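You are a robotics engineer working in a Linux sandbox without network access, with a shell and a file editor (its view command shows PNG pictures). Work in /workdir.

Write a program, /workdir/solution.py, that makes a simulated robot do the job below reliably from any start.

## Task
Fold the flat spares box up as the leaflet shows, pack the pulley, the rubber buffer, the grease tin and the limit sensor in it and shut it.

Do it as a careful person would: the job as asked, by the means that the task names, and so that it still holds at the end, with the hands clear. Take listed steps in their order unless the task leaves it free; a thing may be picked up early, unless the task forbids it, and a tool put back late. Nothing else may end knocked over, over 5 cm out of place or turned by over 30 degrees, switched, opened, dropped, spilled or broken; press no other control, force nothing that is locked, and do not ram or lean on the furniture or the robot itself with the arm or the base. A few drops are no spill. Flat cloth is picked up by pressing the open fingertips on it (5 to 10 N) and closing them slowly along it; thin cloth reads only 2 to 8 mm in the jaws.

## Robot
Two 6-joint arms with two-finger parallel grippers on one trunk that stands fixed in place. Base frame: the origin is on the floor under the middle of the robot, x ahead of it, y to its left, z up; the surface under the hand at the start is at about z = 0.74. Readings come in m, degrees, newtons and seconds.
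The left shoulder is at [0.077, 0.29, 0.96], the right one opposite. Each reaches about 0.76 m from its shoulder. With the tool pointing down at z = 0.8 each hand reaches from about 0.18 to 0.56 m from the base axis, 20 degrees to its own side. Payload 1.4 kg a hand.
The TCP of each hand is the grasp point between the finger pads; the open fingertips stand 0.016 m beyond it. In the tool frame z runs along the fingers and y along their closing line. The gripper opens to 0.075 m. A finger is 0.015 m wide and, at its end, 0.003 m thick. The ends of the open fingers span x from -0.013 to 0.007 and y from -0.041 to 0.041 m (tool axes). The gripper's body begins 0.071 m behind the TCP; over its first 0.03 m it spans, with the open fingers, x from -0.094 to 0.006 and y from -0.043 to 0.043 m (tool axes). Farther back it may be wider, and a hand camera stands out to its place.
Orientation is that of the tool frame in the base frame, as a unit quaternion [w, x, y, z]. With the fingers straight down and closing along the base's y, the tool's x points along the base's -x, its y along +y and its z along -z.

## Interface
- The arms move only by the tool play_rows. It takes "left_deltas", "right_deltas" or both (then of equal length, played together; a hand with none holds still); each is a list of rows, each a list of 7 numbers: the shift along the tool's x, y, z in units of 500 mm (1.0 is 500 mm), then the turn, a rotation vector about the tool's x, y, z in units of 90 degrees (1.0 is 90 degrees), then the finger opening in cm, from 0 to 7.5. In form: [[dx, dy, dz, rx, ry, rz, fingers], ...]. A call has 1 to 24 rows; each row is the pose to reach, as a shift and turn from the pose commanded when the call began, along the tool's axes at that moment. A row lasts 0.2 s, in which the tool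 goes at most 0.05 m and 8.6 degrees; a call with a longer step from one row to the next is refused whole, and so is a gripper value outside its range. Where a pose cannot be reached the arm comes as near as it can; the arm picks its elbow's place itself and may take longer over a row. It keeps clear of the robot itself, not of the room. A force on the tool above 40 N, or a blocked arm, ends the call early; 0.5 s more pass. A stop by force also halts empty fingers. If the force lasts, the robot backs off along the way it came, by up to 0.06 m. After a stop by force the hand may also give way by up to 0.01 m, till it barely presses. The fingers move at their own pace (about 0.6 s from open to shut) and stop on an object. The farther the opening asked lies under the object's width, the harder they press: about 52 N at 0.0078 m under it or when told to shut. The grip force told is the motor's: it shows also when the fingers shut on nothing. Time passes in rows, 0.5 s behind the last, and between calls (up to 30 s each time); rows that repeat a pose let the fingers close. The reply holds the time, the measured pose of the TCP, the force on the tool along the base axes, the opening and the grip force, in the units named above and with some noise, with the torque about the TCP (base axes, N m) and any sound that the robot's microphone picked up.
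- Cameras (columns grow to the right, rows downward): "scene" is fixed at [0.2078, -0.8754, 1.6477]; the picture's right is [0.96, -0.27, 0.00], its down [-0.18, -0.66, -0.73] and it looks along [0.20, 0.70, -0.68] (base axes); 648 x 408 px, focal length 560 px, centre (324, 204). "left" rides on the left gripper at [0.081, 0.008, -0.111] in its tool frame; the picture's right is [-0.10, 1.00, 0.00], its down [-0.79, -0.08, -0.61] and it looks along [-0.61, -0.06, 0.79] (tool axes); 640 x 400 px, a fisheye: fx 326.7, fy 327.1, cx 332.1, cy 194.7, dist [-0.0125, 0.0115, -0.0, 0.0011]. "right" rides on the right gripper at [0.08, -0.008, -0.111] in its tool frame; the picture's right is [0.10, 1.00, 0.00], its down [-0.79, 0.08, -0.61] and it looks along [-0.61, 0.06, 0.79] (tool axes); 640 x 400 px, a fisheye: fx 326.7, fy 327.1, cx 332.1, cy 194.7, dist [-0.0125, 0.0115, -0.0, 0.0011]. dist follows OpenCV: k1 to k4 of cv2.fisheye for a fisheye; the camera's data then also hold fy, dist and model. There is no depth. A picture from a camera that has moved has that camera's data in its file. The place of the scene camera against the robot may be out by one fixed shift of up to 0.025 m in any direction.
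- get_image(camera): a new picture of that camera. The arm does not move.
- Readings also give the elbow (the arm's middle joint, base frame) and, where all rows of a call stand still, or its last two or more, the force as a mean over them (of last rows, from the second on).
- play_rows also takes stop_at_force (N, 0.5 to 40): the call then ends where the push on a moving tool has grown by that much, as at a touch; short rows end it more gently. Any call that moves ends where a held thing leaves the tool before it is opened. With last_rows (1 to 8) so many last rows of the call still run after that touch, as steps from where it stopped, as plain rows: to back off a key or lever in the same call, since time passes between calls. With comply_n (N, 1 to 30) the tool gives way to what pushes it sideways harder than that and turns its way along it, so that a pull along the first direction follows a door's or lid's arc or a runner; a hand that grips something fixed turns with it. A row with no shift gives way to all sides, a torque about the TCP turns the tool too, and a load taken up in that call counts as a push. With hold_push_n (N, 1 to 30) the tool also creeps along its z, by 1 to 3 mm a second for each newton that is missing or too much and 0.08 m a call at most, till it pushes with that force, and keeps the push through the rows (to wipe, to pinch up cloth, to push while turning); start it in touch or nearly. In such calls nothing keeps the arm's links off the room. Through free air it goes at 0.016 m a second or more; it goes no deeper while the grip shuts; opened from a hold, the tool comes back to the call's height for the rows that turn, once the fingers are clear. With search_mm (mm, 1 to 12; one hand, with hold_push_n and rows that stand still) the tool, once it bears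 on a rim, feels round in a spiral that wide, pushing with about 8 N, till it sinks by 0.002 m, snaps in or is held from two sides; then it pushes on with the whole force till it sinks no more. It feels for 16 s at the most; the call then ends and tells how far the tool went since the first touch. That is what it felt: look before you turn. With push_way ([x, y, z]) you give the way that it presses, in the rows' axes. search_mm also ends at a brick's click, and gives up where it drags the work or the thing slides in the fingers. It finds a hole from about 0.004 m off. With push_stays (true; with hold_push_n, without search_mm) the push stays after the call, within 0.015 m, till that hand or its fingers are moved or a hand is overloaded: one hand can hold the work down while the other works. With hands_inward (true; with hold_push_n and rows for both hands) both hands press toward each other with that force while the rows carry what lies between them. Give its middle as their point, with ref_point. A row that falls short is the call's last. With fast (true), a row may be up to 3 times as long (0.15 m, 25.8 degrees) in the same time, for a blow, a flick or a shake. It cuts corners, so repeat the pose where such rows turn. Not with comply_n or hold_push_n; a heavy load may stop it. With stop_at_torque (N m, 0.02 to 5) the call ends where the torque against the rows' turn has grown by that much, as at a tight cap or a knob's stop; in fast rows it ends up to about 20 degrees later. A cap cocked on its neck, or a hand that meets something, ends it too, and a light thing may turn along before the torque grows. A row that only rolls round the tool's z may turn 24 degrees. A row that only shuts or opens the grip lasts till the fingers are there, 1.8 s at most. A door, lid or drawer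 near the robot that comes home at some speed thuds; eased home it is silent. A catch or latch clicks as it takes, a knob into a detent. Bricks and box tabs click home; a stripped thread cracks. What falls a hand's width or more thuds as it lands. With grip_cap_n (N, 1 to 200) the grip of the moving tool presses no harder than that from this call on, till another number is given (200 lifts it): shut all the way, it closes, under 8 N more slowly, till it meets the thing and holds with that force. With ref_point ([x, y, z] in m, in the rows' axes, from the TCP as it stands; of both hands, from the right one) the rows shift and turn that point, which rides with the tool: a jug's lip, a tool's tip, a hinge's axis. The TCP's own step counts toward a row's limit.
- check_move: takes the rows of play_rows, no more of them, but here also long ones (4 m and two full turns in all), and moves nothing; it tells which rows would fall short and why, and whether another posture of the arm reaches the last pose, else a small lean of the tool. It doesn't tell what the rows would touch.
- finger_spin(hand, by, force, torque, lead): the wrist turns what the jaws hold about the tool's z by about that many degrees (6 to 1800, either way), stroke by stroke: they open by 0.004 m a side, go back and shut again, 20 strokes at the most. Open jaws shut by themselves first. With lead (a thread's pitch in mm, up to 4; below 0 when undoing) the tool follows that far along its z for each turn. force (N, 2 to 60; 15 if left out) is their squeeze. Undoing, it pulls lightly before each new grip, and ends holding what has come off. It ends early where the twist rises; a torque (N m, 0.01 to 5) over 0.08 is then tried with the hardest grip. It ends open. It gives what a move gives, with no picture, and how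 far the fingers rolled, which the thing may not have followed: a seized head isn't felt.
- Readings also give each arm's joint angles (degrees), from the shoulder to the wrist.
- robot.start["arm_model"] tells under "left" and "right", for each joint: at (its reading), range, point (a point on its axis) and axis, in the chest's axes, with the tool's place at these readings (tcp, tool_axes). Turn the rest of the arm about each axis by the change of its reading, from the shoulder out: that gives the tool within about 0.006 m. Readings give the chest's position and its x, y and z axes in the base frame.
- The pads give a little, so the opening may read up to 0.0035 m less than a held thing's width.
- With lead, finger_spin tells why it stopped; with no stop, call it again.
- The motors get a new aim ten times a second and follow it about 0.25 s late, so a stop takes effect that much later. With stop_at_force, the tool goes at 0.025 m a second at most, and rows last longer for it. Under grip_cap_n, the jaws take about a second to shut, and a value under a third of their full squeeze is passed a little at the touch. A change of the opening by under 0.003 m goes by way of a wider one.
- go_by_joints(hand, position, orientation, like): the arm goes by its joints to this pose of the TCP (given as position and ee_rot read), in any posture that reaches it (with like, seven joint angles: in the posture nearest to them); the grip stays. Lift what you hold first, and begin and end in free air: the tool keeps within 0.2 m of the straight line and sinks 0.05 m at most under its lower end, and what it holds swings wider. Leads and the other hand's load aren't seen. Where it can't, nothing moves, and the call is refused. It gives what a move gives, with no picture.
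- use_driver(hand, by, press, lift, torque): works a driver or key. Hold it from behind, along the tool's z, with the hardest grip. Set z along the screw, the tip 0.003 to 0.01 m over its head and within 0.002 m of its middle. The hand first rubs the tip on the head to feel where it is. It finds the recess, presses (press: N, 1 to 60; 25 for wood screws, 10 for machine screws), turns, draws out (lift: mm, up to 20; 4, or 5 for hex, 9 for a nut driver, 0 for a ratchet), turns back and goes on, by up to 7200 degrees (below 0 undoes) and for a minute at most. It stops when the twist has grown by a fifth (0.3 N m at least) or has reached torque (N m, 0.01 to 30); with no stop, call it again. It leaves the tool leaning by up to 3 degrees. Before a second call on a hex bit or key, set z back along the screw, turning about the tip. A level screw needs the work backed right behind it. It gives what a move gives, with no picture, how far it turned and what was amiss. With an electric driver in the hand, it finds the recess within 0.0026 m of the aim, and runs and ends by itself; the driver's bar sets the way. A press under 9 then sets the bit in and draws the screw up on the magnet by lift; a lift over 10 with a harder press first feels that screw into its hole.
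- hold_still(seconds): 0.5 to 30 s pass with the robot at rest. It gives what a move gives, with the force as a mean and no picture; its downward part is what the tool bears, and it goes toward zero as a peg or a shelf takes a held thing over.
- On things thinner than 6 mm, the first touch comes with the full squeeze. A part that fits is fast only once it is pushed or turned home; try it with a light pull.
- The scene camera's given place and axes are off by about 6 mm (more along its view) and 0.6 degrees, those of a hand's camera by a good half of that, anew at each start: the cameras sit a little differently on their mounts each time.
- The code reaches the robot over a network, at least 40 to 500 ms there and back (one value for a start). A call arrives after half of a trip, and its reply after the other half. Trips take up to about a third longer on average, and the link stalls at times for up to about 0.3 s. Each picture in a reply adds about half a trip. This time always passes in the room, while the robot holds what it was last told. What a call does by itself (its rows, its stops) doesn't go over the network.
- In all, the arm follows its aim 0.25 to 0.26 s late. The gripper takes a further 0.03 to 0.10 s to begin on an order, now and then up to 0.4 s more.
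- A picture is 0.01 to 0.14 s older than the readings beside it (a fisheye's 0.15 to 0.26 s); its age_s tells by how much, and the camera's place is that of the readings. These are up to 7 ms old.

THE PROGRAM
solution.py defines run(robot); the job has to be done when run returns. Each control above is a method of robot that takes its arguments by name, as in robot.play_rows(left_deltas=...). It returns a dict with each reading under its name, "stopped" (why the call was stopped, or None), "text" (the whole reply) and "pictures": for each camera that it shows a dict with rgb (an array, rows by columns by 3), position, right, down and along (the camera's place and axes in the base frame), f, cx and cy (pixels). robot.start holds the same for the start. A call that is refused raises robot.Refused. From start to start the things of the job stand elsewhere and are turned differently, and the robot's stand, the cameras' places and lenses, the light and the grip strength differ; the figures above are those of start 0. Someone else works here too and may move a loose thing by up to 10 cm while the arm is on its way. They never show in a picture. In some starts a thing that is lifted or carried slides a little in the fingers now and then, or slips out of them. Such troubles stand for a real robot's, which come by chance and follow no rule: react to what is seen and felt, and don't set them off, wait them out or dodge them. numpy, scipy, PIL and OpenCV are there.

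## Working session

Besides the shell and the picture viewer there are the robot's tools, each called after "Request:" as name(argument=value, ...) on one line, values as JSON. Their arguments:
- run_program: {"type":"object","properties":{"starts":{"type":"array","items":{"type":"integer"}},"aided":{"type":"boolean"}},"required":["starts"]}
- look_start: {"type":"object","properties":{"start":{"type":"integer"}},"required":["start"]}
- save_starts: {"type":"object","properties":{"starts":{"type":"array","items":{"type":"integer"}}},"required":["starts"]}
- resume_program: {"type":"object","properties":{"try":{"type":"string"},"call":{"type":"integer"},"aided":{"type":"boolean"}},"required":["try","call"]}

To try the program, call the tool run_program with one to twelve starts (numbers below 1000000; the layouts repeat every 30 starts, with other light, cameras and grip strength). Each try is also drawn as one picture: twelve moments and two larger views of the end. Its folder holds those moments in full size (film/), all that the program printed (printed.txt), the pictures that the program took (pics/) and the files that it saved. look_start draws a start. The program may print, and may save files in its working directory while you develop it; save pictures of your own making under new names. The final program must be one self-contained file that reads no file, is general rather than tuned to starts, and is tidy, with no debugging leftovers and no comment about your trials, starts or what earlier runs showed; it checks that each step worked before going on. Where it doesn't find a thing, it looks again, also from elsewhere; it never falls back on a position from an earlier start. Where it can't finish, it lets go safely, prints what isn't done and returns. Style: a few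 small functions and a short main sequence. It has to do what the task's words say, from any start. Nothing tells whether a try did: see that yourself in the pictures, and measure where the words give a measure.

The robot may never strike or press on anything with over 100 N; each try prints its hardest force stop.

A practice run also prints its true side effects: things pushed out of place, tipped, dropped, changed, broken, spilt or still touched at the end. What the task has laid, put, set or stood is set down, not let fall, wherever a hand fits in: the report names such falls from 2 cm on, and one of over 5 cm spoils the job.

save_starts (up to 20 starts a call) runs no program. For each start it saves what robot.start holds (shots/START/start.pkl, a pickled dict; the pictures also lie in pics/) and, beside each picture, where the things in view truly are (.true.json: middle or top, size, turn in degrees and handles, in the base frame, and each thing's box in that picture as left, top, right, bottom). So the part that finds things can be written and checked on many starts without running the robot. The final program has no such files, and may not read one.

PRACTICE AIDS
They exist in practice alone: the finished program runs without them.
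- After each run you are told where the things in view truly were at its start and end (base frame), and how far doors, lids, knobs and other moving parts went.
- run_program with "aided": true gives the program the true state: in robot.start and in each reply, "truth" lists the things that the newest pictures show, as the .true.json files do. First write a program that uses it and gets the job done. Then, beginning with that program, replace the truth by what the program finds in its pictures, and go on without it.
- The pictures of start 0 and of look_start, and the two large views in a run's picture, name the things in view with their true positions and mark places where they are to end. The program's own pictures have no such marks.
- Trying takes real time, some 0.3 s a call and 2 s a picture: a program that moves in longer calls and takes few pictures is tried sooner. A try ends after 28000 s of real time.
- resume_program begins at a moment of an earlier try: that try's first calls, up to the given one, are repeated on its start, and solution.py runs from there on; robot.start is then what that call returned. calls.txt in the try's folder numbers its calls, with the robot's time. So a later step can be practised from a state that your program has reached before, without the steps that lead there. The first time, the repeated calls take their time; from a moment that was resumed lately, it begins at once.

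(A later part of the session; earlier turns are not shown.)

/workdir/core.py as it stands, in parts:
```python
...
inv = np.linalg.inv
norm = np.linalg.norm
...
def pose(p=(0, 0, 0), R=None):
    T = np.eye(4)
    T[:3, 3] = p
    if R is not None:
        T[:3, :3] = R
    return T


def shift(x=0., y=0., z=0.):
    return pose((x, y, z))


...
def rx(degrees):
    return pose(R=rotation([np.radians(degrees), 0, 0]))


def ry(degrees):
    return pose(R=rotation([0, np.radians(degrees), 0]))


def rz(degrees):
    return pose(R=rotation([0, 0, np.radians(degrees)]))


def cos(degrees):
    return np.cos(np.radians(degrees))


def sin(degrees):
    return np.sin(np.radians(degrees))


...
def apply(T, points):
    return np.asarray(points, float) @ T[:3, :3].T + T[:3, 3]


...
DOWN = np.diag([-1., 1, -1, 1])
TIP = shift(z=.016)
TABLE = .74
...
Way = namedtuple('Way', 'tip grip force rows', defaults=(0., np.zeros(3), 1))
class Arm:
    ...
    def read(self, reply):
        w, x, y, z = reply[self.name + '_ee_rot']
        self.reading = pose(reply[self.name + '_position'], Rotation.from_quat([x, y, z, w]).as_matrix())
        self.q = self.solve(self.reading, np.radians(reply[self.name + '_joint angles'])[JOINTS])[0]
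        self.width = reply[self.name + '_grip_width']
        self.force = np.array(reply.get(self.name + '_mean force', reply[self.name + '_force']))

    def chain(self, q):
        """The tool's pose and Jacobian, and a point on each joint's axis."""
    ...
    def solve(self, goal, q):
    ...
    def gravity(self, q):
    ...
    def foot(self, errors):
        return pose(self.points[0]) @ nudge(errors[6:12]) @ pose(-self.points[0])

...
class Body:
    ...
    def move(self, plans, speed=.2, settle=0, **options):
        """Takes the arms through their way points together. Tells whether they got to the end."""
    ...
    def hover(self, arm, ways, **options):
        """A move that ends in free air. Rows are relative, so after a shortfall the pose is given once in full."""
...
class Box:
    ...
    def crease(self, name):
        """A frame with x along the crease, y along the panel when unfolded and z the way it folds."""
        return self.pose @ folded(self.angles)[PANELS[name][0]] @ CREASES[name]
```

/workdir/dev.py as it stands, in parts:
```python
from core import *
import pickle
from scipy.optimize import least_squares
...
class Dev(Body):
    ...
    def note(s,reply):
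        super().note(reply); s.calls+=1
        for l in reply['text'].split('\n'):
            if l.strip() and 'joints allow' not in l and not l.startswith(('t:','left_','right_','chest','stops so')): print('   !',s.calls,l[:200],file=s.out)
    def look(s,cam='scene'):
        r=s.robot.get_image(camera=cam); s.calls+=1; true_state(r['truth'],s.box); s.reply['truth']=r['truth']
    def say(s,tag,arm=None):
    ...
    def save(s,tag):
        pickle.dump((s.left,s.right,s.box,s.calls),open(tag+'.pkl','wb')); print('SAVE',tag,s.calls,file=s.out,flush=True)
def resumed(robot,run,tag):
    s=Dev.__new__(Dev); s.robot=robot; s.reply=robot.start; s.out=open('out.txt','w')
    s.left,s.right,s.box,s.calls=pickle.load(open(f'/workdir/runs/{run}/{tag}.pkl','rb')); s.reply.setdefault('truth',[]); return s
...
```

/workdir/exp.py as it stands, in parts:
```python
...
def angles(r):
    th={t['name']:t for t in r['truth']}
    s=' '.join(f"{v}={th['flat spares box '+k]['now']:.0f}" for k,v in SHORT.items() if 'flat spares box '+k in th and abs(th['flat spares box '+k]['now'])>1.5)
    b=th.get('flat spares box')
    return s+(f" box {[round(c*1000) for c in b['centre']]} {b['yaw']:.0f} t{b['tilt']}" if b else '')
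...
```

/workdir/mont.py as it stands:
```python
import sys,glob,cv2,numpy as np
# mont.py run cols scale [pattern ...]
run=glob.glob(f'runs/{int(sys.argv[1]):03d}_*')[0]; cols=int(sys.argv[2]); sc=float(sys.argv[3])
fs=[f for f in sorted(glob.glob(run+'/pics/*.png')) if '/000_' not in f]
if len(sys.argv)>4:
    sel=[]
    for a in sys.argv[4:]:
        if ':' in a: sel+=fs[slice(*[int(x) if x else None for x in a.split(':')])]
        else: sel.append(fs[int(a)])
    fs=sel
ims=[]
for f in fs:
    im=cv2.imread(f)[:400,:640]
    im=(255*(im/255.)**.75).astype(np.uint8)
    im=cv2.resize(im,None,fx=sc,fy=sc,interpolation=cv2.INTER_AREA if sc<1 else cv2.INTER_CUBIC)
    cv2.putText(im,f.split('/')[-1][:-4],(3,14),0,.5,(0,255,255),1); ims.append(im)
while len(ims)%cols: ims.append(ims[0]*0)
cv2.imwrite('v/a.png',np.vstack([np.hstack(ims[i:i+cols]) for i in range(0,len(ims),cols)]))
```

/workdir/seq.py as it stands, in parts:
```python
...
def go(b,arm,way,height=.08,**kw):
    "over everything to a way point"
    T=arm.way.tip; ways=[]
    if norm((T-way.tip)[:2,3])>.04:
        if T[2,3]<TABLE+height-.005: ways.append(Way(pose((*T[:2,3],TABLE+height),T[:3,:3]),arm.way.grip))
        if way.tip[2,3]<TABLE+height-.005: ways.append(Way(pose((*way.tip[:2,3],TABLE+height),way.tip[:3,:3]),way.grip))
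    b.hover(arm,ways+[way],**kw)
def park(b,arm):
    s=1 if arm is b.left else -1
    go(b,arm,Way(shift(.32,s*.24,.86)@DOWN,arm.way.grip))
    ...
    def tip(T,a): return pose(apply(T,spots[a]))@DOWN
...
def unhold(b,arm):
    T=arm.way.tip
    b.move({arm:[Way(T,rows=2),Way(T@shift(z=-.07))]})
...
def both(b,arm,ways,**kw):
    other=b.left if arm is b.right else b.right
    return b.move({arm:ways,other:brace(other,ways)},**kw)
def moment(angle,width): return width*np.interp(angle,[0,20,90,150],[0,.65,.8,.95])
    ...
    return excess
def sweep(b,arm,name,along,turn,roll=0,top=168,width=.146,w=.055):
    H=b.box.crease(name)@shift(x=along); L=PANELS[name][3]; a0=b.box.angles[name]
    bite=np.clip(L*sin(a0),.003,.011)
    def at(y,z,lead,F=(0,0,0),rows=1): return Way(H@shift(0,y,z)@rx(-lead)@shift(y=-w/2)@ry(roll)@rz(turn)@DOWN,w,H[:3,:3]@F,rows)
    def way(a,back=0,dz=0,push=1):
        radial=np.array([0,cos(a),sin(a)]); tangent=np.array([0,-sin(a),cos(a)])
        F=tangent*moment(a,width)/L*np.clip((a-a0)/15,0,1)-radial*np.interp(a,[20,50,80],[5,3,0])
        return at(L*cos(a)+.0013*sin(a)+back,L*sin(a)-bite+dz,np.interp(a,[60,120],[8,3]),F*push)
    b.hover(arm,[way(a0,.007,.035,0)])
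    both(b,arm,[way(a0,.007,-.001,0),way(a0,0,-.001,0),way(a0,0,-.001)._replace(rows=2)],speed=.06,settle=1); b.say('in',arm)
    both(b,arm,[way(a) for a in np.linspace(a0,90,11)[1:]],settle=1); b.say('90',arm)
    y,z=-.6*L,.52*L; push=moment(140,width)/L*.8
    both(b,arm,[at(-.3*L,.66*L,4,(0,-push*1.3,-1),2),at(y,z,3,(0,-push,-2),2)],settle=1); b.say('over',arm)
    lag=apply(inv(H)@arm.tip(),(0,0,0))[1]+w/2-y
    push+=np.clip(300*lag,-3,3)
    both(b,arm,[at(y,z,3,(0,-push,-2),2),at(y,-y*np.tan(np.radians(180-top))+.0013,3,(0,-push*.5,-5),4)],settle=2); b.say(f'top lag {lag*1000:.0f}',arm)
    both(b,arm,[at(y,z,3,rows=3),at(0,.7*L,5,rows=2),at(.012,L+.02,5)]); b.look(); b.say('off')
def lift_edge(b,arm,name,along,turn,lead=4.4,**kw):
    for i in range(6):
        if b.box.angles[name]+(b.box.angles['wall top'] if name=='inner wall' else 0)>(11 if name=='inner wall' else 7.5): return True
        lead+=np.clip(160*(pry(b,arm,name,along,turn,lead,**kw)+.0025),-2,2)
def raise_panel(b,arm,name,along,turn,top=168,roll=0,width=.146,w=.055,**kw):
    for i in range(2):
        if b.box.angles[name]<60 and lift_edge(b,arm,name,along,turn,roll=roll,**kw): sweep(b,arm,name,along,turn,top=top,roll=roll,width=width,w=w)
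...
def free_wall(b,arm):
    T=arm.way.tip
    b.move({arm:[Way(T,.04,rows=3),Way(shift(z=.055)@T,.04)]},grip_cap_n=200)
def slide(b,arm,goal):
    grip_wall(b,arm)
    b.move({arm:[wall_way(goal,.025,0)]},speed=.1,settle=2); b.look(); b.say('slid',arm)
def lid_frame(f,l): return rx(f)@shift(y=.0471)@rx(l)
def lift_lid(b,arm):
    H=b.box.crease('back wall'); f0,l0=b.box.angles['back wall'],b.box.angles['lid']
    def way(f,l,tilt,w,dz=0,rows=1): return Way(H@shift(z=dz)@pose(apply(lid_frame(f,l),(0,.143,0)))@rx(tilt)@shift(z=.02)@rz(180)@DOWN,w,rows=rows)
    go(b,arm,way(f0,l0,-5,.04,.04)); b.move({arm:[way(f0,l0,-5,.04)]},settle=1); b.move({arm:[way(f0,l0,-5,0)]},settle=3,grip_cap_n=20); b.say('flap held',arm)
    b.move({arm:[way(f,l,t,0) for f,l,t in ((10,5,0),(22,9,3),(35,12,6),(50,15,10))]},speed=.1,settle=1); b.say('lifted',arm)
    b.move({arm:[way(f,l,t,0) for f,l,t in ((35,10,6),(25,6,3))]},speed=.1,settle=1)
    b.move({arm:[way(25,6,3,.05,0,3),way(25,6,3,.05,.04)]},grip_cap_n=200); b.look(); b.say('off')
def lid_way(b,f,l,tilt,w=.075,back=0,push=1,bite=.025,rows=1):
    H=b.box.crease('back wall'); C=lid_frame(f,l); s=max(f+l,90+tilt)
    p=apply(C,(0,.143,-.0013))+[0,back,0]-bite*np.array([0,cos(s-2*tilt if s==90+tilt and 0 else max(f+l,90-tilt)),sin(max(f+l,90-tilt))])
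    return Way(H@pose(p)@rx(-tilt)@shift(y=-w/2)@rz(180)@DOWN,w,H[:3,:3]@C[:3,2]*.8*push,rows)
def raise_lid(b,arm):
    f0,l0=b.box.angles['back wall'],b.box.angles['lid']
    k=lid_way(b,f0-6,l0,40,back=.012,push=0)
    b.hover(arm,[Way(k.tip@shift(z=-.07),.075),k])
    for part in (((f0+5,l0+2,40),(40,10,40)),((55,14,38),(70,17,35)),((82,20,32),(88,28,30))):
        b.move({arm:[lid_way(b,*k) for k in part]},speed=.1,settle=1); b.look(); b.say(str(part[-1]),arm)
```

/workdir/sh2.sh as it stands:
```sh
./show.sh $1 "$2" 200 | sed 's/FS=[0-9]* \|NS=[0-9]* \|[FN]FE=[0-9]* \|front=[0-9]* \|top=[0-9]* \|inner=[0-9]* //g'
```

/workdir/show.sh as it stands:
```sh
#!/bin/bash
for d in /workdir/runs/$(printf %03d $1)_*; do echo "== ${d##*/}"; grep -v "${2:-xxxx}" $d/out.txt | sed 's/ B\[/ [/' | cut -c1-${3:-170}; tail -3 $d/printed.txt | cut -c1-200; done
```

```bash
cd /workdir && ./sh2.sh 34; python3 mont.py 34 3 .8 -6:
```

```text
== 034_start26
153 grip [-1.3 72.7 24.7] w9.3 g22 F[-1.9 1.6 1.3] FBE=72 [344.8 23.6] -6.1 
155 slid [-1.1 75.5 24.4] w9.3 g22 F[3.9 -4.0 4.2] FBE=72 NBE=69 [351.9 101.7] 0.7 t2
161 hold [-3.7 -145.9 -3.5] w0.0 g40 F[-2.0 4.4 23.6] FBE=72 NBE=69 [351.8 102.6] 0.9 
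165 pry far wing lead 4.4 w-L=0.2 y=-3.1 tilt=2.9 Fz=18 then w-L=-39.2  FBE=72 NBE=69 Fwing=7 [351.7 102.4] 1.0 
171 pry far wing lead 4.8 w-L=-2.1 y=-2.9 tilt=3.2 Fz=18 then w-L=-2.4  FBE=72 NBE=69 Fwing=30 [351.5 102.4] 1.0 
175 in [78.9 -234.9 3.8] w51.0 g1 F[3.5 0.2 4.8] FBE=72 NBE=69 Fwing=10 [351.5 102.4] 1.0 
176 90 [54.2 -233.8 34.7] w51.0 g2 F[10.4 0.5 -1.5] FBE=72 NBE=69 Fwing=67 [351.5 102.3] 1.0 
177 over [35.3 -231.4 23.0] w51.3 g3 F[6.0 -1.9 1.4] FBE=72 NBE=69 Fwing=96 [351.6 102.2] 1.0 
178 top lag 17 [37.3 -230.2 9.4] w51.0 g2 F[1.6 -1.0 5.3] FBE=72 NBE=69 Fwing=93 [351.6 102.2] 1.0 
180 off  FBE=72 NBE=69 Fwing=51 [352.5 101.7] 0.5 
182 in [64.5 -235.1 20.6] w50.8 g0 F[2.6 -1.1 -0.1] FBE=72 NBE=69 Fwing=51 [352.5 101.7] 0.5 
183 90 [43.5 -233.8 29.0] w51.0 g1 F[8.9 -1.0 -3.3] FBE=72 NBE=69 Fwing=85 [352.5 101.7] 0.5 
184 over [32.4 -233.0 22.3] w51.0 g2 F[8.3 -1.2 1.3] FBE=72 NBE=69 Fwing=105 [352.5 101.7] 0.5 
185 top lag 14 [36.4 -230.4 10.0] w51.3 g2 F[4.0 -1.7 7.0] FBE=72 NBE=69 Fwing=96 [352.5 101.7] 0.5 
187 off  FBE=72 NBE=69 Fwing=59 [353.3 101.4] 0.2 
191 pry near wing lead 4.4 w-L=-1.8 y=0.1 tilt=2.9 Fz=15 then w-L=-18.0  FBE=71 NBE=69 Fwing=59 [353.3 101.4] 0.2 
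197 pry near wing lead 4.5 w-L=10.4 y=9.1 tilt=2.2 Fz=23 then w-L=-17.2  FBE=71 NBE=69 Fwing=59 [353.6 101.2] 0.1 
202 pry near wing lead 6.5 w-L=-10.5 y=0.6 tilt=3.8 Fz=18 then w-L=-10.5  FBE=71 NBE=69 Fwing=59 [353.6 101.0] 0.1 
208 pry near wing lead 5.2 w-L=-4.4 y=0.5 tilt=3.3 Fz=18 then w-L=-39.2  FBE=71 NBE=69 Fwing=59 [354.3 100.8] -0.1 
214 pry near wing lead 4.9 w-L=-1.2 y=2.1 tilt=3.1 Fz=19 then w-L=-21.2  FBE=71 NBE=69 Fwing=59 Nwing=2 [354.3 100.8] -0.2 
220 pry near wing lead 5.1 w-L=-4.7 y=0.7 tilt=3.3 Fz=19 then w-L=-4.7  FBE=71 NBE=69 Fwing=59 Nwing=29 [354.6 100.6] -0.4 
226 pry near wing lead 4.4 w-L=11.3 y=9.3 tilt=2.4 Fz=22 then w-L=-17.2  FBE=71 NBE=69 Fwing=59 Nwing=10 [354.7 100.5] -0.4 
230 in [-79.9 -234.3 4.5] w49.9 g2 F[-8.4 -1.5 2.8] FBE=71 NBE=69 Fwing=59 Nwing=10 [354.7 100.5] -0.4 
231 90 [-34.0 -233.7 38.8] w49.6 g0 F[-4.9 -1.3 0.9] FBE=71 NBE=69 Fwing=59 Nwing=9 [353.4 99.5] 0.3 
232 over [-10.6 -234.5 24.1] w49.6 g0 F[-4.9 -1.8 2.4] FBE=71 NBE=69 Fwing=59 Nwing=9 [353.4 99.5] 0.3 
233 top lag -9 [-24.5 -237.3 6.6] w49.6 g0 F[-0.9 0.2 3.2] FBE=71 NBE=69 Fwing=59 Nwing=9 [353.4 99.5] 0.3 
235 off  FBE=71 NBE=69 Fwing=59 Nwing=9 [353.4 99.5] 0.3 
SAVE wings 235
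239 pry flap lead 4.4 w-L=1.8 y=0.2 tilt=3.0 Fz=10 then w-L=-6.3  FBE=71 NBE=69 flap=30 Fwing=59 Nwing=9 [353.5 99.4] 0.2 
243 in [-1.6 -277.8 6.0] w50.5 g2 F[-2.2 -4.9 1.7] FBE=71 NBE=69 flap=9 Fwing=59 Nwing=9 [353.5 99.4] 0.2 
244 90 [-2.0 -240.9 38.1] w50.2 g1 F[-4.0 -4.9 0.1] FBE=71 NBE=69 flap=90 Fwing=59 Nwing=9 [353.5 99.4] 0.2 
245 over [-3.3 -216.9 24.8] w50.2 g1 F[-4.2 -4.9 3.0] FBE=71 NBE=69 flap=136 Fwing=59 Nwing=9 [353.5 99.4] 0.2 
246 top lag -2 [-2.8 -216.3 10.1] w49.9 g0 F[-0.3 -0.6 5.8] FBE=71 NBE=69 flap=160 Fwing=59 Nwing=9 [353.7 99.4] 0.2 
248 off  FBE=71 NBE=69 flap=85 Fwing=59 Nwing=9 [353.7 99.4] 0.2 
SAVE flap 251
254 grip [-1.1 73.0 24.8] w9.0 g32 F[-0.3 0.2 1.6] FBE=71 NBE=69 flap=85 [353.6 99.0] 0.3 
256 slid [-1.7 72.8 24.6] w9.0 g33 F[-5.0 4.0 1.8] flap=85 Fwing=59 [329.0 1.8] -1.1 
259 flap held [-2.9 -268.8 19.9] w2.6 g22 F[-1.1 0.2 1.4] flap=84 Fwing=59 [329.4 1.4] -0.7 
260 lifted [-5.2 -159.5 186.0] w2.6 g22 F[-6.2 -4.1 -4.2] lid=61 flap=23 Fwing=59 [332.5 -2.1] 0.1 t5
263 off  lid=24 flap=58 Fwing=59 [330.3 0.6] -0.6 
SAVE lifted 263
266 (40, 10, 40) [0.7 -164.8 142.9] w75.1 g0 F[0.8 -0.5 -4.1] lid=48 flap=58 Fwing=59 [330.3 4.0] -0.3 t1
268 (70, 17, 35) [-3.8 -65.4 188.4] w75.1 g0 F[-5.9 -3.0 -1.4] FBE=71 NBE=69 [330.5 0.8] -0.4 
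270 (88, 28, 30) [-3.4 4.7 176.7] w75.1 g0 F[-3.9 -2.9 0.8] FBE=71 NBE=69 [330.5 0.8] -0.4 
SAVE half 273
```

```bash
cd /workdir && ./show.sh 24 "zzz" 150 | grep -v "^ *!" | grep -E "==| 90 | top |ear top| off " | head -60
```

```text
== 024_start26
43 90 [52.4 40.2 42.3] w55.7 F[10.9 -2.2 -0.9] FS=77 inner=12 [345.7 27.9] -5.7 
44 top [17.2 38.9 22.8] w55.4 F[4.1 0.4 8.4] FS=137 FFE=-5 FBE=-5 inner=12 [345.6 27.9] -5.7 
46 off  FS=72 inner=12 [346.4 28.0] -5.7 
67 90 [-47.9 41.5 44.6] w55.1 F[-8.7 2.7 2.9] FS=72 NS=84 inner=12 [346.3 28.8] -5.6 
68 top [-17.5 44.0 22.6] w54.8 F[-6.0 2.7 13.4] FS=72 NS=140 NFE=-11 NBE=-11 inner=12 [346.5 28.7] -5.6 
70 off  FS=72 NS=72 inner=12 [346.4 28.7] -5.6 
77 ear top [50.9 -52.6 31.2] w0.0 F[-6.0 -5.7 2.4] FS=72 NS=72 FBE=139 inner=12 [346.4 28.6] -5.5 
79 off  FS=67 NS=72 FBE=72 inner=12 [346.4 28.6] -5.5 
81 ear top [-52.6 -52.0 30.7] w0.0 F[-2.7 -4.0 2.3] FS=67 NS=65 FBE=72 NBE=134 inner=12 [346.4 28.6] -5.6 
83 off  FS=67 NS=64 FBE=72 NBE=69 inner=12 [346.4 28.6] -5.6 
91 ear top [58.9 50.0 39.5] w0.0 F[-7.5 4.1 1.3] FS=65 NS=64 FFE=137 FBE=72 NBE=69 inner=12 [346.4 28.6] -5.5 
93 off  FS=64 NS=64 FFE=71 FBE=72 NBE=69 inner=12 [346.4 28.6] -5.5 
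95 ear top [-59.2 52.6 40.1] w0.0 F[-3.8 3.5 2.3] FS=64 NS=61 FFE=71 NFE=133 FBE=72 NBE=69 inner=12 [346.3 28.7] -5.6 
97 off  FS=64 NS=61 FFE=71 NFE=69 FBE=72 NBE=69 inner=12 [346.3 28.7] -5.6 
102 off  FS=64 NS=61 FFE=71 NFE=69 FBE=72 NBE=69 front=44 inner=15 [346.4 28.7] -5.6 
113 off  FS=62 NS=62 FFE=86 NFE=86 FBE=72 NBE=69 front=46 top=62 inner=18 [346.5 29.0] -5.5 
== 024_start7
42 90 [50.2 42.2 41.0] w55.7 F[9.9 -0.6 0.5] FS=80 inner=13 [348.2 36.5] -0.4 
43 top [15.5 41.3 22.9] w55.5 F[4.8 -0.3 10.4] FS=139 FFE=-9 FBE=-9 inner=13 [348.2 36.4] -0.4 
45 off  FS=74 inner=13 [348.2 36.5] -0.4 
62 90 [-47.0 43.9 44.1] w55.5 F[-7.3 2.8 0.9] FS=73 NS=86 inner=13 [348.3 36.6] -0.5 
63 top [-17.9 45.8 22.9] w55.3 F[-6.1 2.5 10.1] FS=73 NS=137 NFE=-5 NBE=-5 inner=13 [348.4 36.6] -0.4 
65 off  FS=73 NS=72 inner=13 [348.4 36.6] -0.6 
72 ear top [50.2 -51.5 30.8] w0.0 F[-6.7 -5.9 2.1] FS=74 NS=72 FBE=140 inner=13 [348.4 36.6] -0.5 
74 off  FS=69 NS=72 FBE=74 inner=13 [348.4 36.6] -0.5 
76 ear top [-51.4 -50.8 32.0] w0.0 F[-4.4 -4.7 1.6] FS=69 NS=65 FBE=74 NBE=133 inner=13 [348.3 36.6] -0.4 
78 off  FS=69 NS=65 FBE=74 NBE=70 inner=13 [348.3 36.6] -0.4 
86 ear top [56.0 50.6 38.2] w0.0 F[-7.3 4.5 1.6] FS=68 NS=65 FFE=136 FBE=74 NBE=70 inner=13 [348.5 36.6] -0.6 
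88 off  FS=67 NS=65 FFE=71 FBE=74 NBE=70 inner=13 [348.5 36.6] -0.5 
90 ear top [-59.4 51.5 40.6] w0.0 F[-2.8 3.3 2.4] FS=67 NS=61 FFE=71 NFE=134 FBE=74 NBE=70 inner=13 [348.6 36.6] -0.5 
92 off  FS=67 NS=61 FFE=71 NFE=70 FBE=74 NBE=70 inner=13 [348.6 36.6] -0.5 
97 off  FS=67 NS=62 FFE=71 NFE=70 FBE=74 NBE=70 front=44 inner=16 [348.4 36.8] -0.5 
108 off  FS=68 NS=68 FFE=147 NFE=147 FBE=74 NBE=70 front=105 top=45 inner=20 [348.4 36.7] -0.5 
```

```bash
cd /workdir && python3 - <<'E'
s=open('/workdir/seq.py').read()
i=s.index('def sweep('); j=s.index('def lift_edge')
s=s[:i]+'''def sweep(b,arm,name,along,turn,roll=0,top=168,width=.146,w=.055,trace=False):
    H=b.box.crease(name)@shift(x=along); L=PANELS[name][3]; a0=b.box.angles[name]
    bite=np.clip(L*sin(a0),.003,.011)
    def at(y,z,lead,F=(0,0,0),rows=1): return Way(H@shift(0,y,z)@rx(-lead)@shift(y=-w/2)@ry(roll)@rz(turn)@DOWN,w,H[:3,:3]@F,rows)
    def way(a,back=0,dz=0,push=1):
        radial=np.array([0,cos(a),sin(a)]); tangent=np.array([0,-sin(a),cos(a)])
        F=tangent*moment(a,width)/L*np.clip((a-a0)/15,0,1)-radial*np.interp(a,[20,50,80],[6,4,0])
        return at(L*cos(a)+.0013*sin(a)+back,L*sin(a)-np.interp(a,[a0,60],[bite,.012])+dz,np.interp(a,[60,120],[8,3]),F*push)
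    b.hover(arm,[way(a0,.007,.035,0)])
    both(b,arm,[way(a0,.007,-.001,0),way(a0,0,-.001,0),way(a0,0,-.001)._replace(rows=2)],speed=.06,settle=1); b.say('in',arm)
    if trace:
        for a in np.linspace(a0,90,11)[1:]: both(b,arm,[way(a)],settle=1); b.say(f'{a:.0f}',arm)
    else: both(b,arm,[way(a) for a in np.linspace(a0,90,11)[1:]],settle=1); b.say('90',arm)
    y,z=-.6*L,.52*L; push=moment(140,width)/L*.9
    ways=[at(-.3*L,.66*L,4,(0,-push*1.3,-1),2)]
    for i in range(3):
        both(b,arm,ways+[at(y,z,3,(0,-push,-3),2)],settle=1); ways=[]
        lag=apply(inv(H)@arm.tip(),(0,0,0))[1]+w/2-y; b.say(f'over {lag*1000:.0f}',arm)
        push+=np.clip(300*lag,-3,3)
        if lag<.004: break
    both(b,arm,[at(y,z,3,(0,-push,-3),2),at(y,-y*np.tan(np.radians(180-top))+.0013,3,(0,-push*.6,-9),4)],settle=2); b.say('top',arm)
    both(b,arm,[at(y,z,3,rows=3),at(0,.7*L,5,rows=2),at(.012,L+.02,5)]); b.look(); b.say('off')
'''+s[j:]
s=s.replace("((10,5,0),(22,9,3),(35,12,6),(50,15,10))","((8,4,4),(18,8,10),(28,12,15))").replace("((35,10,6),(25,6,3))]","((15,6,8),)]").replace("way(25,6,3,.05,0,3),way(25,6,3,.05,.04)","way(13,5,8,.05,0,3),way(13,5,8,.05,.04)")
s+='''
def crush_ear(b,arm,name,top=174,r=.04):
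    sx=1 if 'far' in name else -1
    P=b.box.pose; H=b.box.crease(name); a0=b.box.angles[name]
    R=P[:3,:3]@(rx(12)@rz(90)@DOWN)[:3,:3]
    def way(a,back=0,dz=0,push=1):
        p=apply(H@rx(a),(0,r,-.0013-.005-back)); n=(H@rx(a))[:3,2]
        return Way(pose(p+dz*Z,R),0,n*push*np.interp(a,[a0,150,170],[0,1.2,2.5]))
    go(b,arm,way(a0,.012,.05,0))
    b.move({arm:[way(a0,.012,0,0)]+[way(a) for a in np.linspace(a0,top,9)]},speed=.1,settle=2); b.say('ear top',arm)
    b.move({arm:[way(a,push=0) for a in np.linspace(top,110,4)[1:]]+[way(110,.004,.05,0)]},speed=.1); b.look(); b.say('off')
'''
open('/workdir/seq.py','w').write(s)
E
cat > solution.py <<'E'
import sys; sys.path.insert(0,'/workdir')
from seq import *
@guarded
def run(robot):
    b=resumed(robot,'034_start26','wings'); b.look()
    sweep(b,b.right,'near wing',-.038,0,roll=-24,top=168,width=.26,w=.05,trace=True)
    sweep(b,b.right,'far wing',.038,180,roll=24,top=168,width=.26,w=.05) 
    b.save('wings')
    raise_panel(b,b.right,'flap',0,180,top=172,width=.125,w=.05)
    unhold(b,b.left); park(b,b.right); b.look(); b.save('flap')
    slide(b,b.left,shift(.33,0,TABLE))
    crush_ear(b,b.right,'far back ear'); crush_ear(b,b.right,'near back ear'); b.save('crushed')
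    lift_lid(b,b.right); b.save('lifted')
    raise_lid(b,b.right); b.look('right'); b.look('left'); b.look(); b.save('half')
E
```

```text
(no output)
```

Request:
resume_program(try="034_start26", call=235, aided=true)

```text
start 26: the program ran to its end; ended at 593 s after 76 calls; force stops 2, the hardest at 50 N; side effects: spares box front is still touched; spares box inner is still touched; picture: runs/035_start26/film.png
truly, at the start (base frame, m): flat spares box middle [0.351, 0.028, 0.741], turned 170.0 degrees; pulley middle [0.55, 0.185, 0.749], turned 179.0 degrees; flat spares box inside top [0.351, 0.027, 0.743], turned 170.0 degrees; rubber buffer middle [0.567, -0.119, 0.749], turned -114.0 degrees; grease tin middle [0.558, 0.03, 0.749], turned -34.0 degrees; limit sensor middle [0.595, 0.126, 0.748], turned 98.0 degrees; flat spares box back wall middle [0.333, -0.07, 0.741], turned to -0.0 degrees (shut 90.0, open 0.0); flat spares box lid middle [0.316, -0.164, 0.741], turned to 0.0 degrees (shut 90.0, open 0.0); flat spares box right lid wing middle [0.232, -0.152, 0.741], turned to 0.0 degrees (shut 90.0, open 0.0); flat spares box right back ear middle [0.24, -0.053, 0.741], turned to 0.0 degrees (shut 90.0, open 0.0); flat spares box left lid wing middle [0.399, -0.182, 0.741], turned to 0.0 degrees (shut 90.0, open 0.0); flat spares box left back ear middle [0.427, -0.086, 0.741], turned to 0.0 degrees (shut 90.0, open 0.0); flat spares box inner wall middle [0.378, 0.18, 0.741], turned to 0.0 degrees (shut 90.0, open 0.0); flat spares box wall top middle [0.373, 0.154, 0.741], turned to -0.0 degrees (shut 90.0, open 0.0); flat spares box right front ear middle [0.276, 0.146, 0.741], turned to -0.0 degrees (shut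 90.0, open 0.0); flat spares box lid flap middle [0.3, -0.253, 0.741], turned to 0.0 degrees (shut 90.0, open 0.0)
truly, at the end (base frame, m): flat spares box middle [0.331, 0.004, 0.742], turned 180.0 degrees; pulley middle [0.55, 0.185, 0.749], turned 179.0 degrees; flat spares box inside top [0.331, 0.002, 0.743], turned 180.0 degrees; rubber buffer middle [0.567, -0.119, 0.749], turned -114.0 degrees; grease tin middle [0.558, 0.03, 0.749], turned -34.0 degrees; limit sensor middle [0.595, 0.126, 0.748], turned 98.0 degrees; flat spares box wall top middle [0.331, 0.077, 0.789], turned to 88.1 degrees (shut 90.0, open 0.0); flat spares box inner wall middle [0.331, 0.074, 0.765], turned to 92.5 degrees (shut 90.0, open 0.0); flat spares box front wall middle [0.331, 0.081, 0.765], turned to 90.0 degrees (shut 90.0, open 0.0); flat spares box right front ear middle [0.289, 0.078, 0.766], turned to 89.6 degrees (shut 90.0, open 0.0); flat spares box right side middle [0.259, 0.004, 0.765], turned to 89.1 degrees (shut 90.0, open 0.0); flat spares box left side middle [0.403, 0.004, 0.765], turned to 89.1 degrees (shut 90.0, open 0.0); flat spares box right back ear middle [0.285, -0.068, 0.765], turned to 91.2 degrees (shut 90.0, open 0.0); flat spares box left back ear middle [0.377, -0.078, 0.765], turned to 71.8 degrees (shut 90.0, open 0.0); flat spares box back wall middle [0.33, -0.096, 0.742], turned to -0.2 degrees (shut 90.0, open 0.0); flat spares box right lid wing middle [0.263, -0.19, 0.771], turned to 90.0 degrees (shut 90.0, open 0.0)
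truly, parts that move: flat spares box back wall turns from 90 (shut) to 0 (open) degrees: -0 at the start, -0.4 to -0 on the way, -0.2 at the end; flat spares box lid turns from 90 (shut) to 0 (open) degrees: 0 at the start, 0 to 34.9 on the way, 34.9 at the end; flat spares box right lid wing turns from 90 (shut) to 0 (open) degrees: 0 at the start, 0 to 170.9 on the way, 90 at the end; flat spares box right back ear turns from 90 (shut) to 0 (open) degrees: 0 at the start, 0 to 172 on the way, 91.2 at the end; flat spares box left lid wing turns from 90 (shut) to 0 (open) degrees: 0 at the start, 0 to 172 on the way, 91.6 at the end; flat spares box left back ear turns from 90 (shut) to 0 (open) degrees: 0 at the start, 0 to 109.1 on the way, 71.8 at the end; flat spares box inner wall turns from 90 (shut) to 0 (open) degrees: 0 at the start, 0 to 92.5 on the way, 92.5 at the end; flat spares box wall top turns from 90 (shut) to 0 (open) degrees: -0 at the start, -0 to 89.7 on the way, 88.1 at the end
```

```bash
cd /workdir && ./sh2.sh 35; python3 mont.py 35 3 .8 -6:
```

```text
== 035_start26
238 in [-79.7 -235.1 4.5] w49.9 g2 F[-7.4 -0.2 2.7] FBE=71 NBE=69 Fwing=59 Nwing=9 [353.4 99.5] 0.3 
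239 17 [-78.7 -234.8 8.8] w49.9 g2 F[-3.9 0.0 -6.2] FBE=71 NBE=69 Fwing=59 Nwing=14 [353.4 99.5] 0.3 
240 25 [-77.2 -234.8 13.5] w50.2 g2 F[-5.1 1.9 -6.3] FBE=71 NBE=69 Fwing=59 Nwing=21 [353.1 99.2] 0.5 
241 33 [-76.1 -234.7 16.8] w50.2 g2 F[-5.3 0.8 -8.3] FBE=71 NBE=69 Fwing=59 Nwing=26 [351.6 98.5] 1.2 
242 41 [-74.1 -234.8 20.0] w49.9 g2 F[-4.5 0.5 -9.0] FBE=71 NBE=69 Fwing=59 Nwing=32 [350.8 97.8] 1.5 
243 49 [-73.2 -235.4 22.0] w50.2 g2 F[-6.9 1.4 -6.8] FBE=71 NBE=69 Fwing=59 Nwing=35 [350.1 97.5] 1.9 
244 58 [-71.6 -235.5 23.8] w50.2 g3 F[-8.6 -0.5 -4.8] FBE=71 NBE=69 Fwing=59 Nwing=39 [349.3 96.9] 2.3 
245 66 [-69.8 -235.6 27.0] w50.2 g3 F[-12.1 -0.9 1.6] FBE=71 NBE=69 Fwing=59 Nwing=43 [349.3 96.9] 2.3 
246 74 [-68.6 -236.1 27.8] w50.2 g3 F[-13.1 -1.9 1.2] FBE=71 NBE=69 Fwing=59 Nwing=45 [349.2 96.9] 2.3 
247 82 [-61.3 -235.5 29.7] w50.2 g3 F[-11.0 -2.5 2.3] FBE=71 NBE=69 Fwing=59 Nwing=59 [349.2 96.9] 2.3 
248 90 [-55.2 -235.6 29.5] w50.2 g2 F[-11.8 -2.2 5.1] FBE=71 NBE=69 Fwing=59 Nwing=69 [349.2 96.9] 2.3 
249 over 0 [-22.7 -235.5 22.8] w49.9 g3 F[-10.5 -0.8 3.8] FBE=71 NBE=69 Fwing=59 Nwing=133 [349.2 96.9] 2.3 
250 top [-15.6 -235.1 7.8] w49.6 g0 F[-1.8 -0.6 6.5] FBE=71 NBE=69 Fwing=59 Nwing=171 [349.2 96.9] 2.3 
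252 off  FBE=71 NBE=69 Fwing=59 Nwing=90 [349.2 96.9] 2.3 
254 in [61.0 -235.5 23.8] w49.6 g0 F[2.5 -0.4 -0.4] FBE=71 NBE=69 Fwing=59 Nwing=90 [349.2 96.8] 2.3 
255 90 [39.5 -233.7 27.2] w49.9 g2 F[10.4 -0.7 -3.9] FBE=71 NBE=69 Fwing=93 Nwing=90 [349.3 96.8] 2.3 
256 over 2 [19.9 -233.0 19.6] w49.9 g2 F[9.0 -0.5 -0.3] FBE=71 NBE=69 Fwing=139 Nwing=90 [349.3 96.8] 2.3 
257 top [14.6 -233.9 6.0] w49.6 g0 F[0.0 -0.1 8.1] FBE=71 NBE=69 Fwing=172 Nwing=90 [349.5 96.8] 2.2 
259 off  FBE=71 NBE=69 Fwing=92 Nwing=90 [349.5 96.8] 2.2 
SAVE wings 259
263 pry flap lead 4.4 w-L=5.0 y=0.9 tilt=3.1 Fz=12 then w-L=-5.2  FBE=71 NBE=69 flap=30 Fwing=92 Nwing=90 [349.5 96.8] 2.3 
267 in [-2.3 -277.3 5.6] w50.2 g2 F[0.9 -3.2 2.1] FBE=71 NBE=69 flap=8 Fwing=92 Nwing=90 [349.7 96.8] 2.3 
268 90 [-3.1 -247.4 32.2] w49.9 g1 F[-4.0 -4.8 2.9] FBE=71 NBE=69 flap=80 Fwing=92 Nwing=90 [349.7 96.8] 2.3 
269 over -0 [-3.4 -218.0 23.6] w49.9 g1 F[-5.5 -6.4 2.5] FBE=71 NBE=69 flap=136 Fwing=92 Nwing=90 [349.7 96.8] 2.3 
270 top [-2.2 -216.9 6.0] w49.6 g0 F[-1.8 -0.9 5.6] FBE=71 NBE=69 flap=169 Fwing=92 Nwing=90 [349.7 96.8] 2.3 
272 off  FBE=71 NBE=69 flap=89 Fwing=92 Nwing=90 [349.7 96.8] 2.3 
SAVE flap 275
278 grip [-1.3 73.5 24.6] w9.0 g28 F[-0.2 0.0 1.3] FBE=71 NBE=69 flap=89 [349.8 96.1] 2.6 
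280 slid [-1.8 73.0 24.2] w9.0 g28 F[-5.0 3.7 2.4] flap=89 Nwing=90 [330.6 1.3] -1.2 
   ! 282 right hand out of reach, approached as far as the arm can: row 8 (row 8: the arm would meet the other arm; short by 0.008 m and 0.0 degrees)
   ! 282 the right forearm leant on something, up to 8 N
   ! 283 right hand out of reach, approached as far as the arm can: row 1 (row 1: the arm would meet the other arm; short by 0.01 m and 0.0 degrees)
   ! 283 the right forearm leant on something, up to 8 N
   ! 284 right hand out of reach, approached as far as the arm can: row 1 (row 1: the arm would meet the other arm; short by 0.009 m and 0.0 degrees)
   ! 284 the right forearm leant on something, up to 8 N
284 ear top [27.2 -70.9 28.5] w0.0 g40 F[-5.1 -8.9 2.3] FBE=109 NBE=69 [333.2 3.5] -0.4 
   ! 285 right hand out of reach, approached as far as the arm can: row 1 (row 1: the arm would meet the other arm; short by 0.016 m and 0.0 degrees)
   ! 285 the left forearm leant on something, up to 8 N
   ! 286 right hand out of reach, approached as far as the arm can: row 1 (row 1: the arm would meet the other arm; short by 0.016 m and 0.0 degrees)
   ! 286 the left forearm leant on something, up to 8 N
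   ! 287 the left forearm leant on something, up to 8 N
288 off  FBE=72 NBE=69 [331.4 2.1] -0.6 
291 ear top [-63.0 -33.1 24.9] w0.0 g40 F[5.9 1.9 0.8] FBE=72 NBE=172 [331.2 1.8] -0.6 
293 off  FBE=72 NBE=91 [330.9 1.8] -0.6 
SAVE crushed 293
296 flap held [-0.9 -268.1 22.0] w2.3 g22 F[-0.3 -0.0 3.1] flap=85 Fwing=92 Nwing=90 [331.0 1.8] -0.5 
297 lifted [-2.7 -223.4 134.1] w2.3 g23 F[-3.4 -2.3 -2.1] lid=31 flap=61 Fwing=92 [331.9 4.5] 0.4 t1
300 off  lid=8 flap=77 Fwing=92 [330.4 0.8] -0.6 
SAVE lifted 300
   ! 301 stopped in row 10 (right hand): the force on the tool passed its limit at 40 N (the readings are from after the stop); the commanded pose is now the measured one
   ! 302 stopped (right hand): the force on the tool passed its limit at 50 N (the readings are from after the stop); the commanded pose is now the measured one
304 (40, 10, 40) [-4.9 -174.9 153.6] w74.8 g0 F[0.8 -1.6 -3.0] NBE=91 flap=90 Nwing=90 [331.0 4.7] -0.2 
306 (70, 17, 35) [-4.5 -74.6 197.1] w74.8 g0 F[-6.4 -0.7 -2.5] FBE=72 NBE=91 [331.0 4.4] -0.3 
308 (88, 28, 30) [-5.5 -0.9 183.5] w74.8 g0 F[-7.1 -4.9 -1.4] FBE=72 NBE=91 [330.9 4.1] -0.2 
SAVE half 311
```

```bash
cd /workdir && cat util.py | head -60; ls runs/033_start26/pics | tail -8; cat runs/033_start26/pics/270_right.json; tail -12 runs/033_start26/calls.txt | cut -c1-200
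```

```text
import json,pickle,numpy as np,cv2
def load(i):
    d=pickle.load(open(f'shots/{i}/start.pkl','rb'))
    th={}
    for c in ['scene','left','right']:
        for t in json.load(open(f'shots/{i}/pics/000_{c}.true.json'))['things']: th[t['name']]=t
    return d,th
def project(cam,P):
    P=np.asarray(P,float)
    d=P-np.asarray(cam['position'])
    x=d@np.asarray(cam['right']);y=d@np.asarray(cam['down']);z=d@np.asarray(cam['along'])
    if cam.get('model')=='fisheye':
        r=np.hypot(x,y)+1e-12; th=np.arctan2(r,z); k=cam['dist']
        td=th*(1+k[0]*th**2+k[1]*th**4+k[2]*th**6+k[3]*th**8)
        return np.stack([cam['cx']+cam['f']*td*x/r,cam['cy']+cam['fy']*td*y/r],-1)
    return np.stack([cam['cx']+cam['f']*x/z,cam['cy']+cam['f']*y/z],-1)
def ortho(cam,c,a,xr,yr,res,z=0.743):
    xs=np.arange(xr[1],xr[0],-res); ys=np.arange(yr[1],yr[0],-res)
    X,Y=np.meshgrid(xs,ys,indexing='ij')
    P=np.stack([c[0]+np.cos(a)*X-np.sin(a)*Y,c[1]+np.sin(a)*X+np.cos(a)*Y,X*0+z],-1)
    uv=project(cam,P).astype(np.float32)
    return cv2.remap(cam['rgb'],uv[...,0],uv[...,1],cv2.INTER_CUBIC)
259_scene.json
259_scene.png
270_right.json
270_right.png
271_left.json
271_left.png
272_scene.json
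272_scene.png
{"position": [0.2592, 0.0385, 1.0432], "right": [-0.2817, 0.9215, 0.2673], "down": [0.8202, 0.0867, 0.5654], "along": [0.4979, 0.3785, -0.7802], "f": 326.7, "cx": 332.1, "cy": 194.7, "fy": 327.1, "dist": [-0.0125, 0.0115, -0.0, 0.0011], "model": "fisheye", "age_s": 0.178}219 423.3 s play_rows
220 425.3 s play_rows
221 428.2 s play_rows
222 429.8 s play_rows
223 430.8 s play_rows
224 431.8 s play_rows
225 432.8 s play_rows
226 433.9 s play_rows
227 434.9 s play_rows
228 435.1 s get_image
229 435.5 s get_image
230 435.8 s get_image
```

```bash
cd /workdir && python3 - <<'E'
import cv2,numpy as np
a=cv2.imread('runs/033_start26/pics/270_right.png'); b=cv2.imread('runs/033_start26/pics/272_scene.png')[:400,250:600]
c=cv2.imread('runs/032_start26/film/02_276s.png'); print(c.shape)
c=c[30:330,220:520]; c=cv2.resize(c,(400,400),interpolation=cv2.INTER_CUBIC)
im=np.hstack([a[:,300:],b,c]); im=(255*(im/255.)**.55).astype(np.uint8)
cv2.imwrite('v/a.png',cv2.resize(im,None,fx=1.6,fy=1.6,interpolation=cv2.INTER_CUBIC))
E
```

```text
(400, 640, 3)
```

View /workdir/v/a.png

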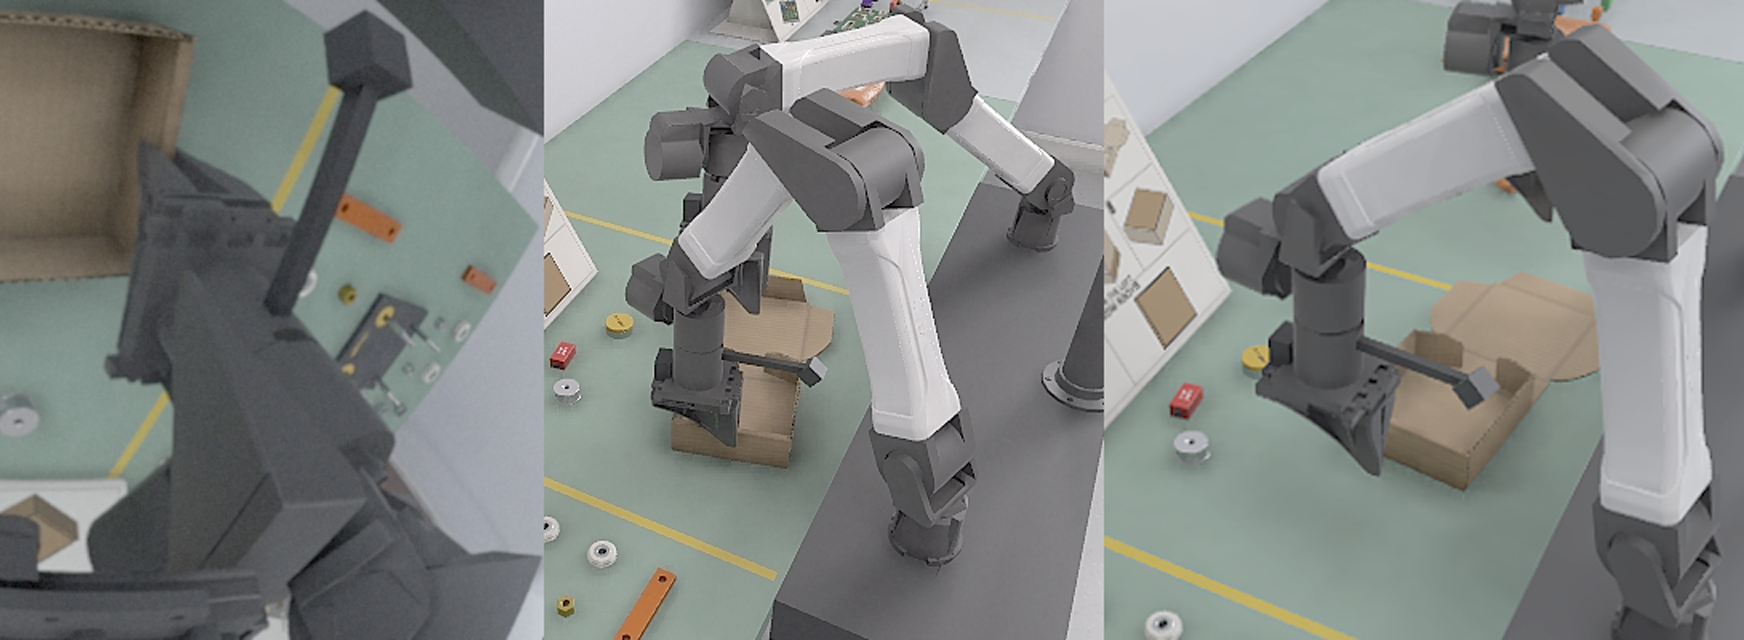

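```bash
cd /workdir && cat > coll.py <<'E'
from core import *
def spheres(arm,q,w,true=True):
    T,J,p=arm.chain(q); ax=J[3:].T
    S=[]
    def add(P,r,n): S.append((*P,r,n))
    for s in (1,-1):
        for x,y,z,r in ((-.003,.002,.010,.005),(-.007,.004,-.012,.011),(-.014,.007,-.04,.017),(-.04,.004,-.058,.016)): add(apply(T,(x,s*min(w/2+y,.04),z)),r,0)
    for x in (-.079,-.044,-.009):
        for y in (-.031,0,.031): add(apply(T,(x,y,-.086)),.019,1)
    for z in (-.12,-.145,-.17): add(apply(T,(-.043,0,z)),.031,2)
    for x in (.005,.025,.045,.065): add(apply(T,(x,0,-.122)),.009,3)
    add(apply(T,(.086,0,-.118)),.02,3)
    add(p[4],.034,4); add(p[4]+.015*ax[4],.034,4); add((p[3]+p[5])/2,.036,4)
    for s in (-.012,.012): add(p[3]+s*ax[3],.036,5)
    d=p[3]-p[2]; n=np.cross(ax[2],d/norm(d)); n*=np.sign(n[2]); 
    for s in np.linspace(0,.9,8): add(p[3]-s*d+n*.06*s*1.0,.034,5)
    add(p[2],.052,6)
    for s in np.linspace(0,.9,7): add(p[1]+s*(p[2]-p[1]),.037,7)
    S=np.array(S)
    if true: S[:,:3]=apply(arm.foot(arm.errors),S[:,:3])
    return S
PART='finger body motor camera wrist forearm elbow upper'.split()
def gap(A,B):
    D=norm(A[:,None,:3]-B[None,:,:3],axis=2)-A[:,None,3]-B[None,:,3]
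    i,j=np.unravel_index(D.argmin(),D.shape); return D[i,j],PART[int(A[i,4])]+'/'+PART[int(B[j,4])]
def true_q(arm,tip,q=None): return arm.solve(inv(arm.foot(arm.errors))@tip@inv(TIP),arm.q if q is None else q)
def pair(b,L,R):
    ql,ml=true_q(b.left,L.tip); qr,mr=true_q(b.right,R.tip)
    return gap(spheres(b.left,ql,L.grip),spheres(b.right,qr,R.grip)),ml,mr
E
python3 - <<'E'
s=open('/workdir/dev.py').read()
s=s.replace("from core import *","from core import *\nimport coll")
s=s.replace("""        super().note(reply); s.calls+=1
""","""        super().note(reply); s.calls+=1
        t=coll.gap(*[coll.spheres(a,a.q+a.errors[:6]+a.errors[18:]*a.gravity(a.q),a.width) for a in (s.left,s.right)])
        r=coll.gap(*[coll.spheres(a,a.q,a.width,False) for a in (s.left,s.right)])
        if min(t[0],r[0])<.025: print(f'   ~ {s.calls} gap true {t[0]*1000:.0f} {t[1]} read {r[0]*1000:.0f} {r[1]}',file=s.out)
""")
open('/workdir/dev.py','w').write(s)
s=open('/workdir/seq.py').read()
s=s.replace("R=P[:3,:3]@(rx(12)@rz(90)@DOWN)[:3,:3]","R=P[:3,:3]@(rx(22)@ry(-22 if sx>0 else 0)@DOWN)[:3,:3]")
s=s.replace("p=apply(H@rx(a),(0,r,-.0013-.005-back))","p=apply(H@rx(a),(0,r,-.0013-np.interp(a,[90,170],[.004,.008])-back))")
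s=s.replace("((8,4,4),(18,8,10),(28,12,15))","((8,4,4),(18,8,10),(28,12,15),(38,14,18))").replace("((15,6,8),)]","((20,8,10),)]").replace("way(13,5,8,.05,0,3),way(13,5,8,.05,.04)","way(18,6,8,.05,0,3),way(18,6,8,.05,.04)")
i=s.index('def lid_way'); j=s.index('def crush_ear')
s=s[:i]+'''def lid_way(b,f,l,tilt,w=.075,back=0,push=1,bite=.025,rows=1):
    H=b.box.crease('back wall'); C=lid_frame(f,l); s=max(f+l,90-tilt)
    p=apply(C,(0,.143,-.0013))+[0,back,0]-bite*np.array([0,cos(s),sin(s)])
    return Way(H@pose(p)@rx(-tilt)@shift(y=-w/2)@rz(180)@DOWN,w,H[:3,:3]@C[:3,2]*.8*push,rows)
def raise_lid(b,arm):
    f0,l0=b.box.angles['back wall'],b.box.angles['lid']
    k=lid_way(b,f0,l0,40,back=.016,push=0)
    b.hover(arm,[Way(k.tip@shift(z=-.07),.075),k]); b.say('under',arm)
    for part in (((f0+6,l0+2,40),(40,14,40)),((55,16,38),(70,18,35)),((82,20,32),(88,28,30))):
        b.move({arm:[lid_way(b,*k) for k in part]},speed=.1,settle=1); b.look(); b.say(str(part[-1]),arm)
'''+s[j:]
open('/workdir/seq.py','w').write(s)
E
cat > solution.py <<'E'
import sys; sys.path.insert(0,'/workdir')
from seq import *
@guarded
def run(robot):
    b=resumed(robot,'035_start26','flap'); b.look()
    slide(b,b.left,shift(.33,0,TABLE))
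    crush_ear(b,b.right,'far back ear'); crush_ear(b,b.right,'near back ear'); b.save('crushed')
    lift_lid(b,b.right); b.save('lifted')
    assert b.box.angles['lid']+b.box.angles['back wall']>12
    raise_lid(b,b.right); b.save('half')
    free_wall(b,b.left); park(b,b.left); b.look(); b.say('free',b.right)
    arm=b.right
    for k in ((88,38,28),(88,48,25),(86,58,20),(84,68,15),(84,76,12)):
        b.move({arm:[lid_way(b,*k)]},speed=.1,settle=1); b.look(); b.say(str(k),arm); b.save(f'l{k[1]}')
    b.look('right'); b.look('left')
E
```

```text
(no output)
```

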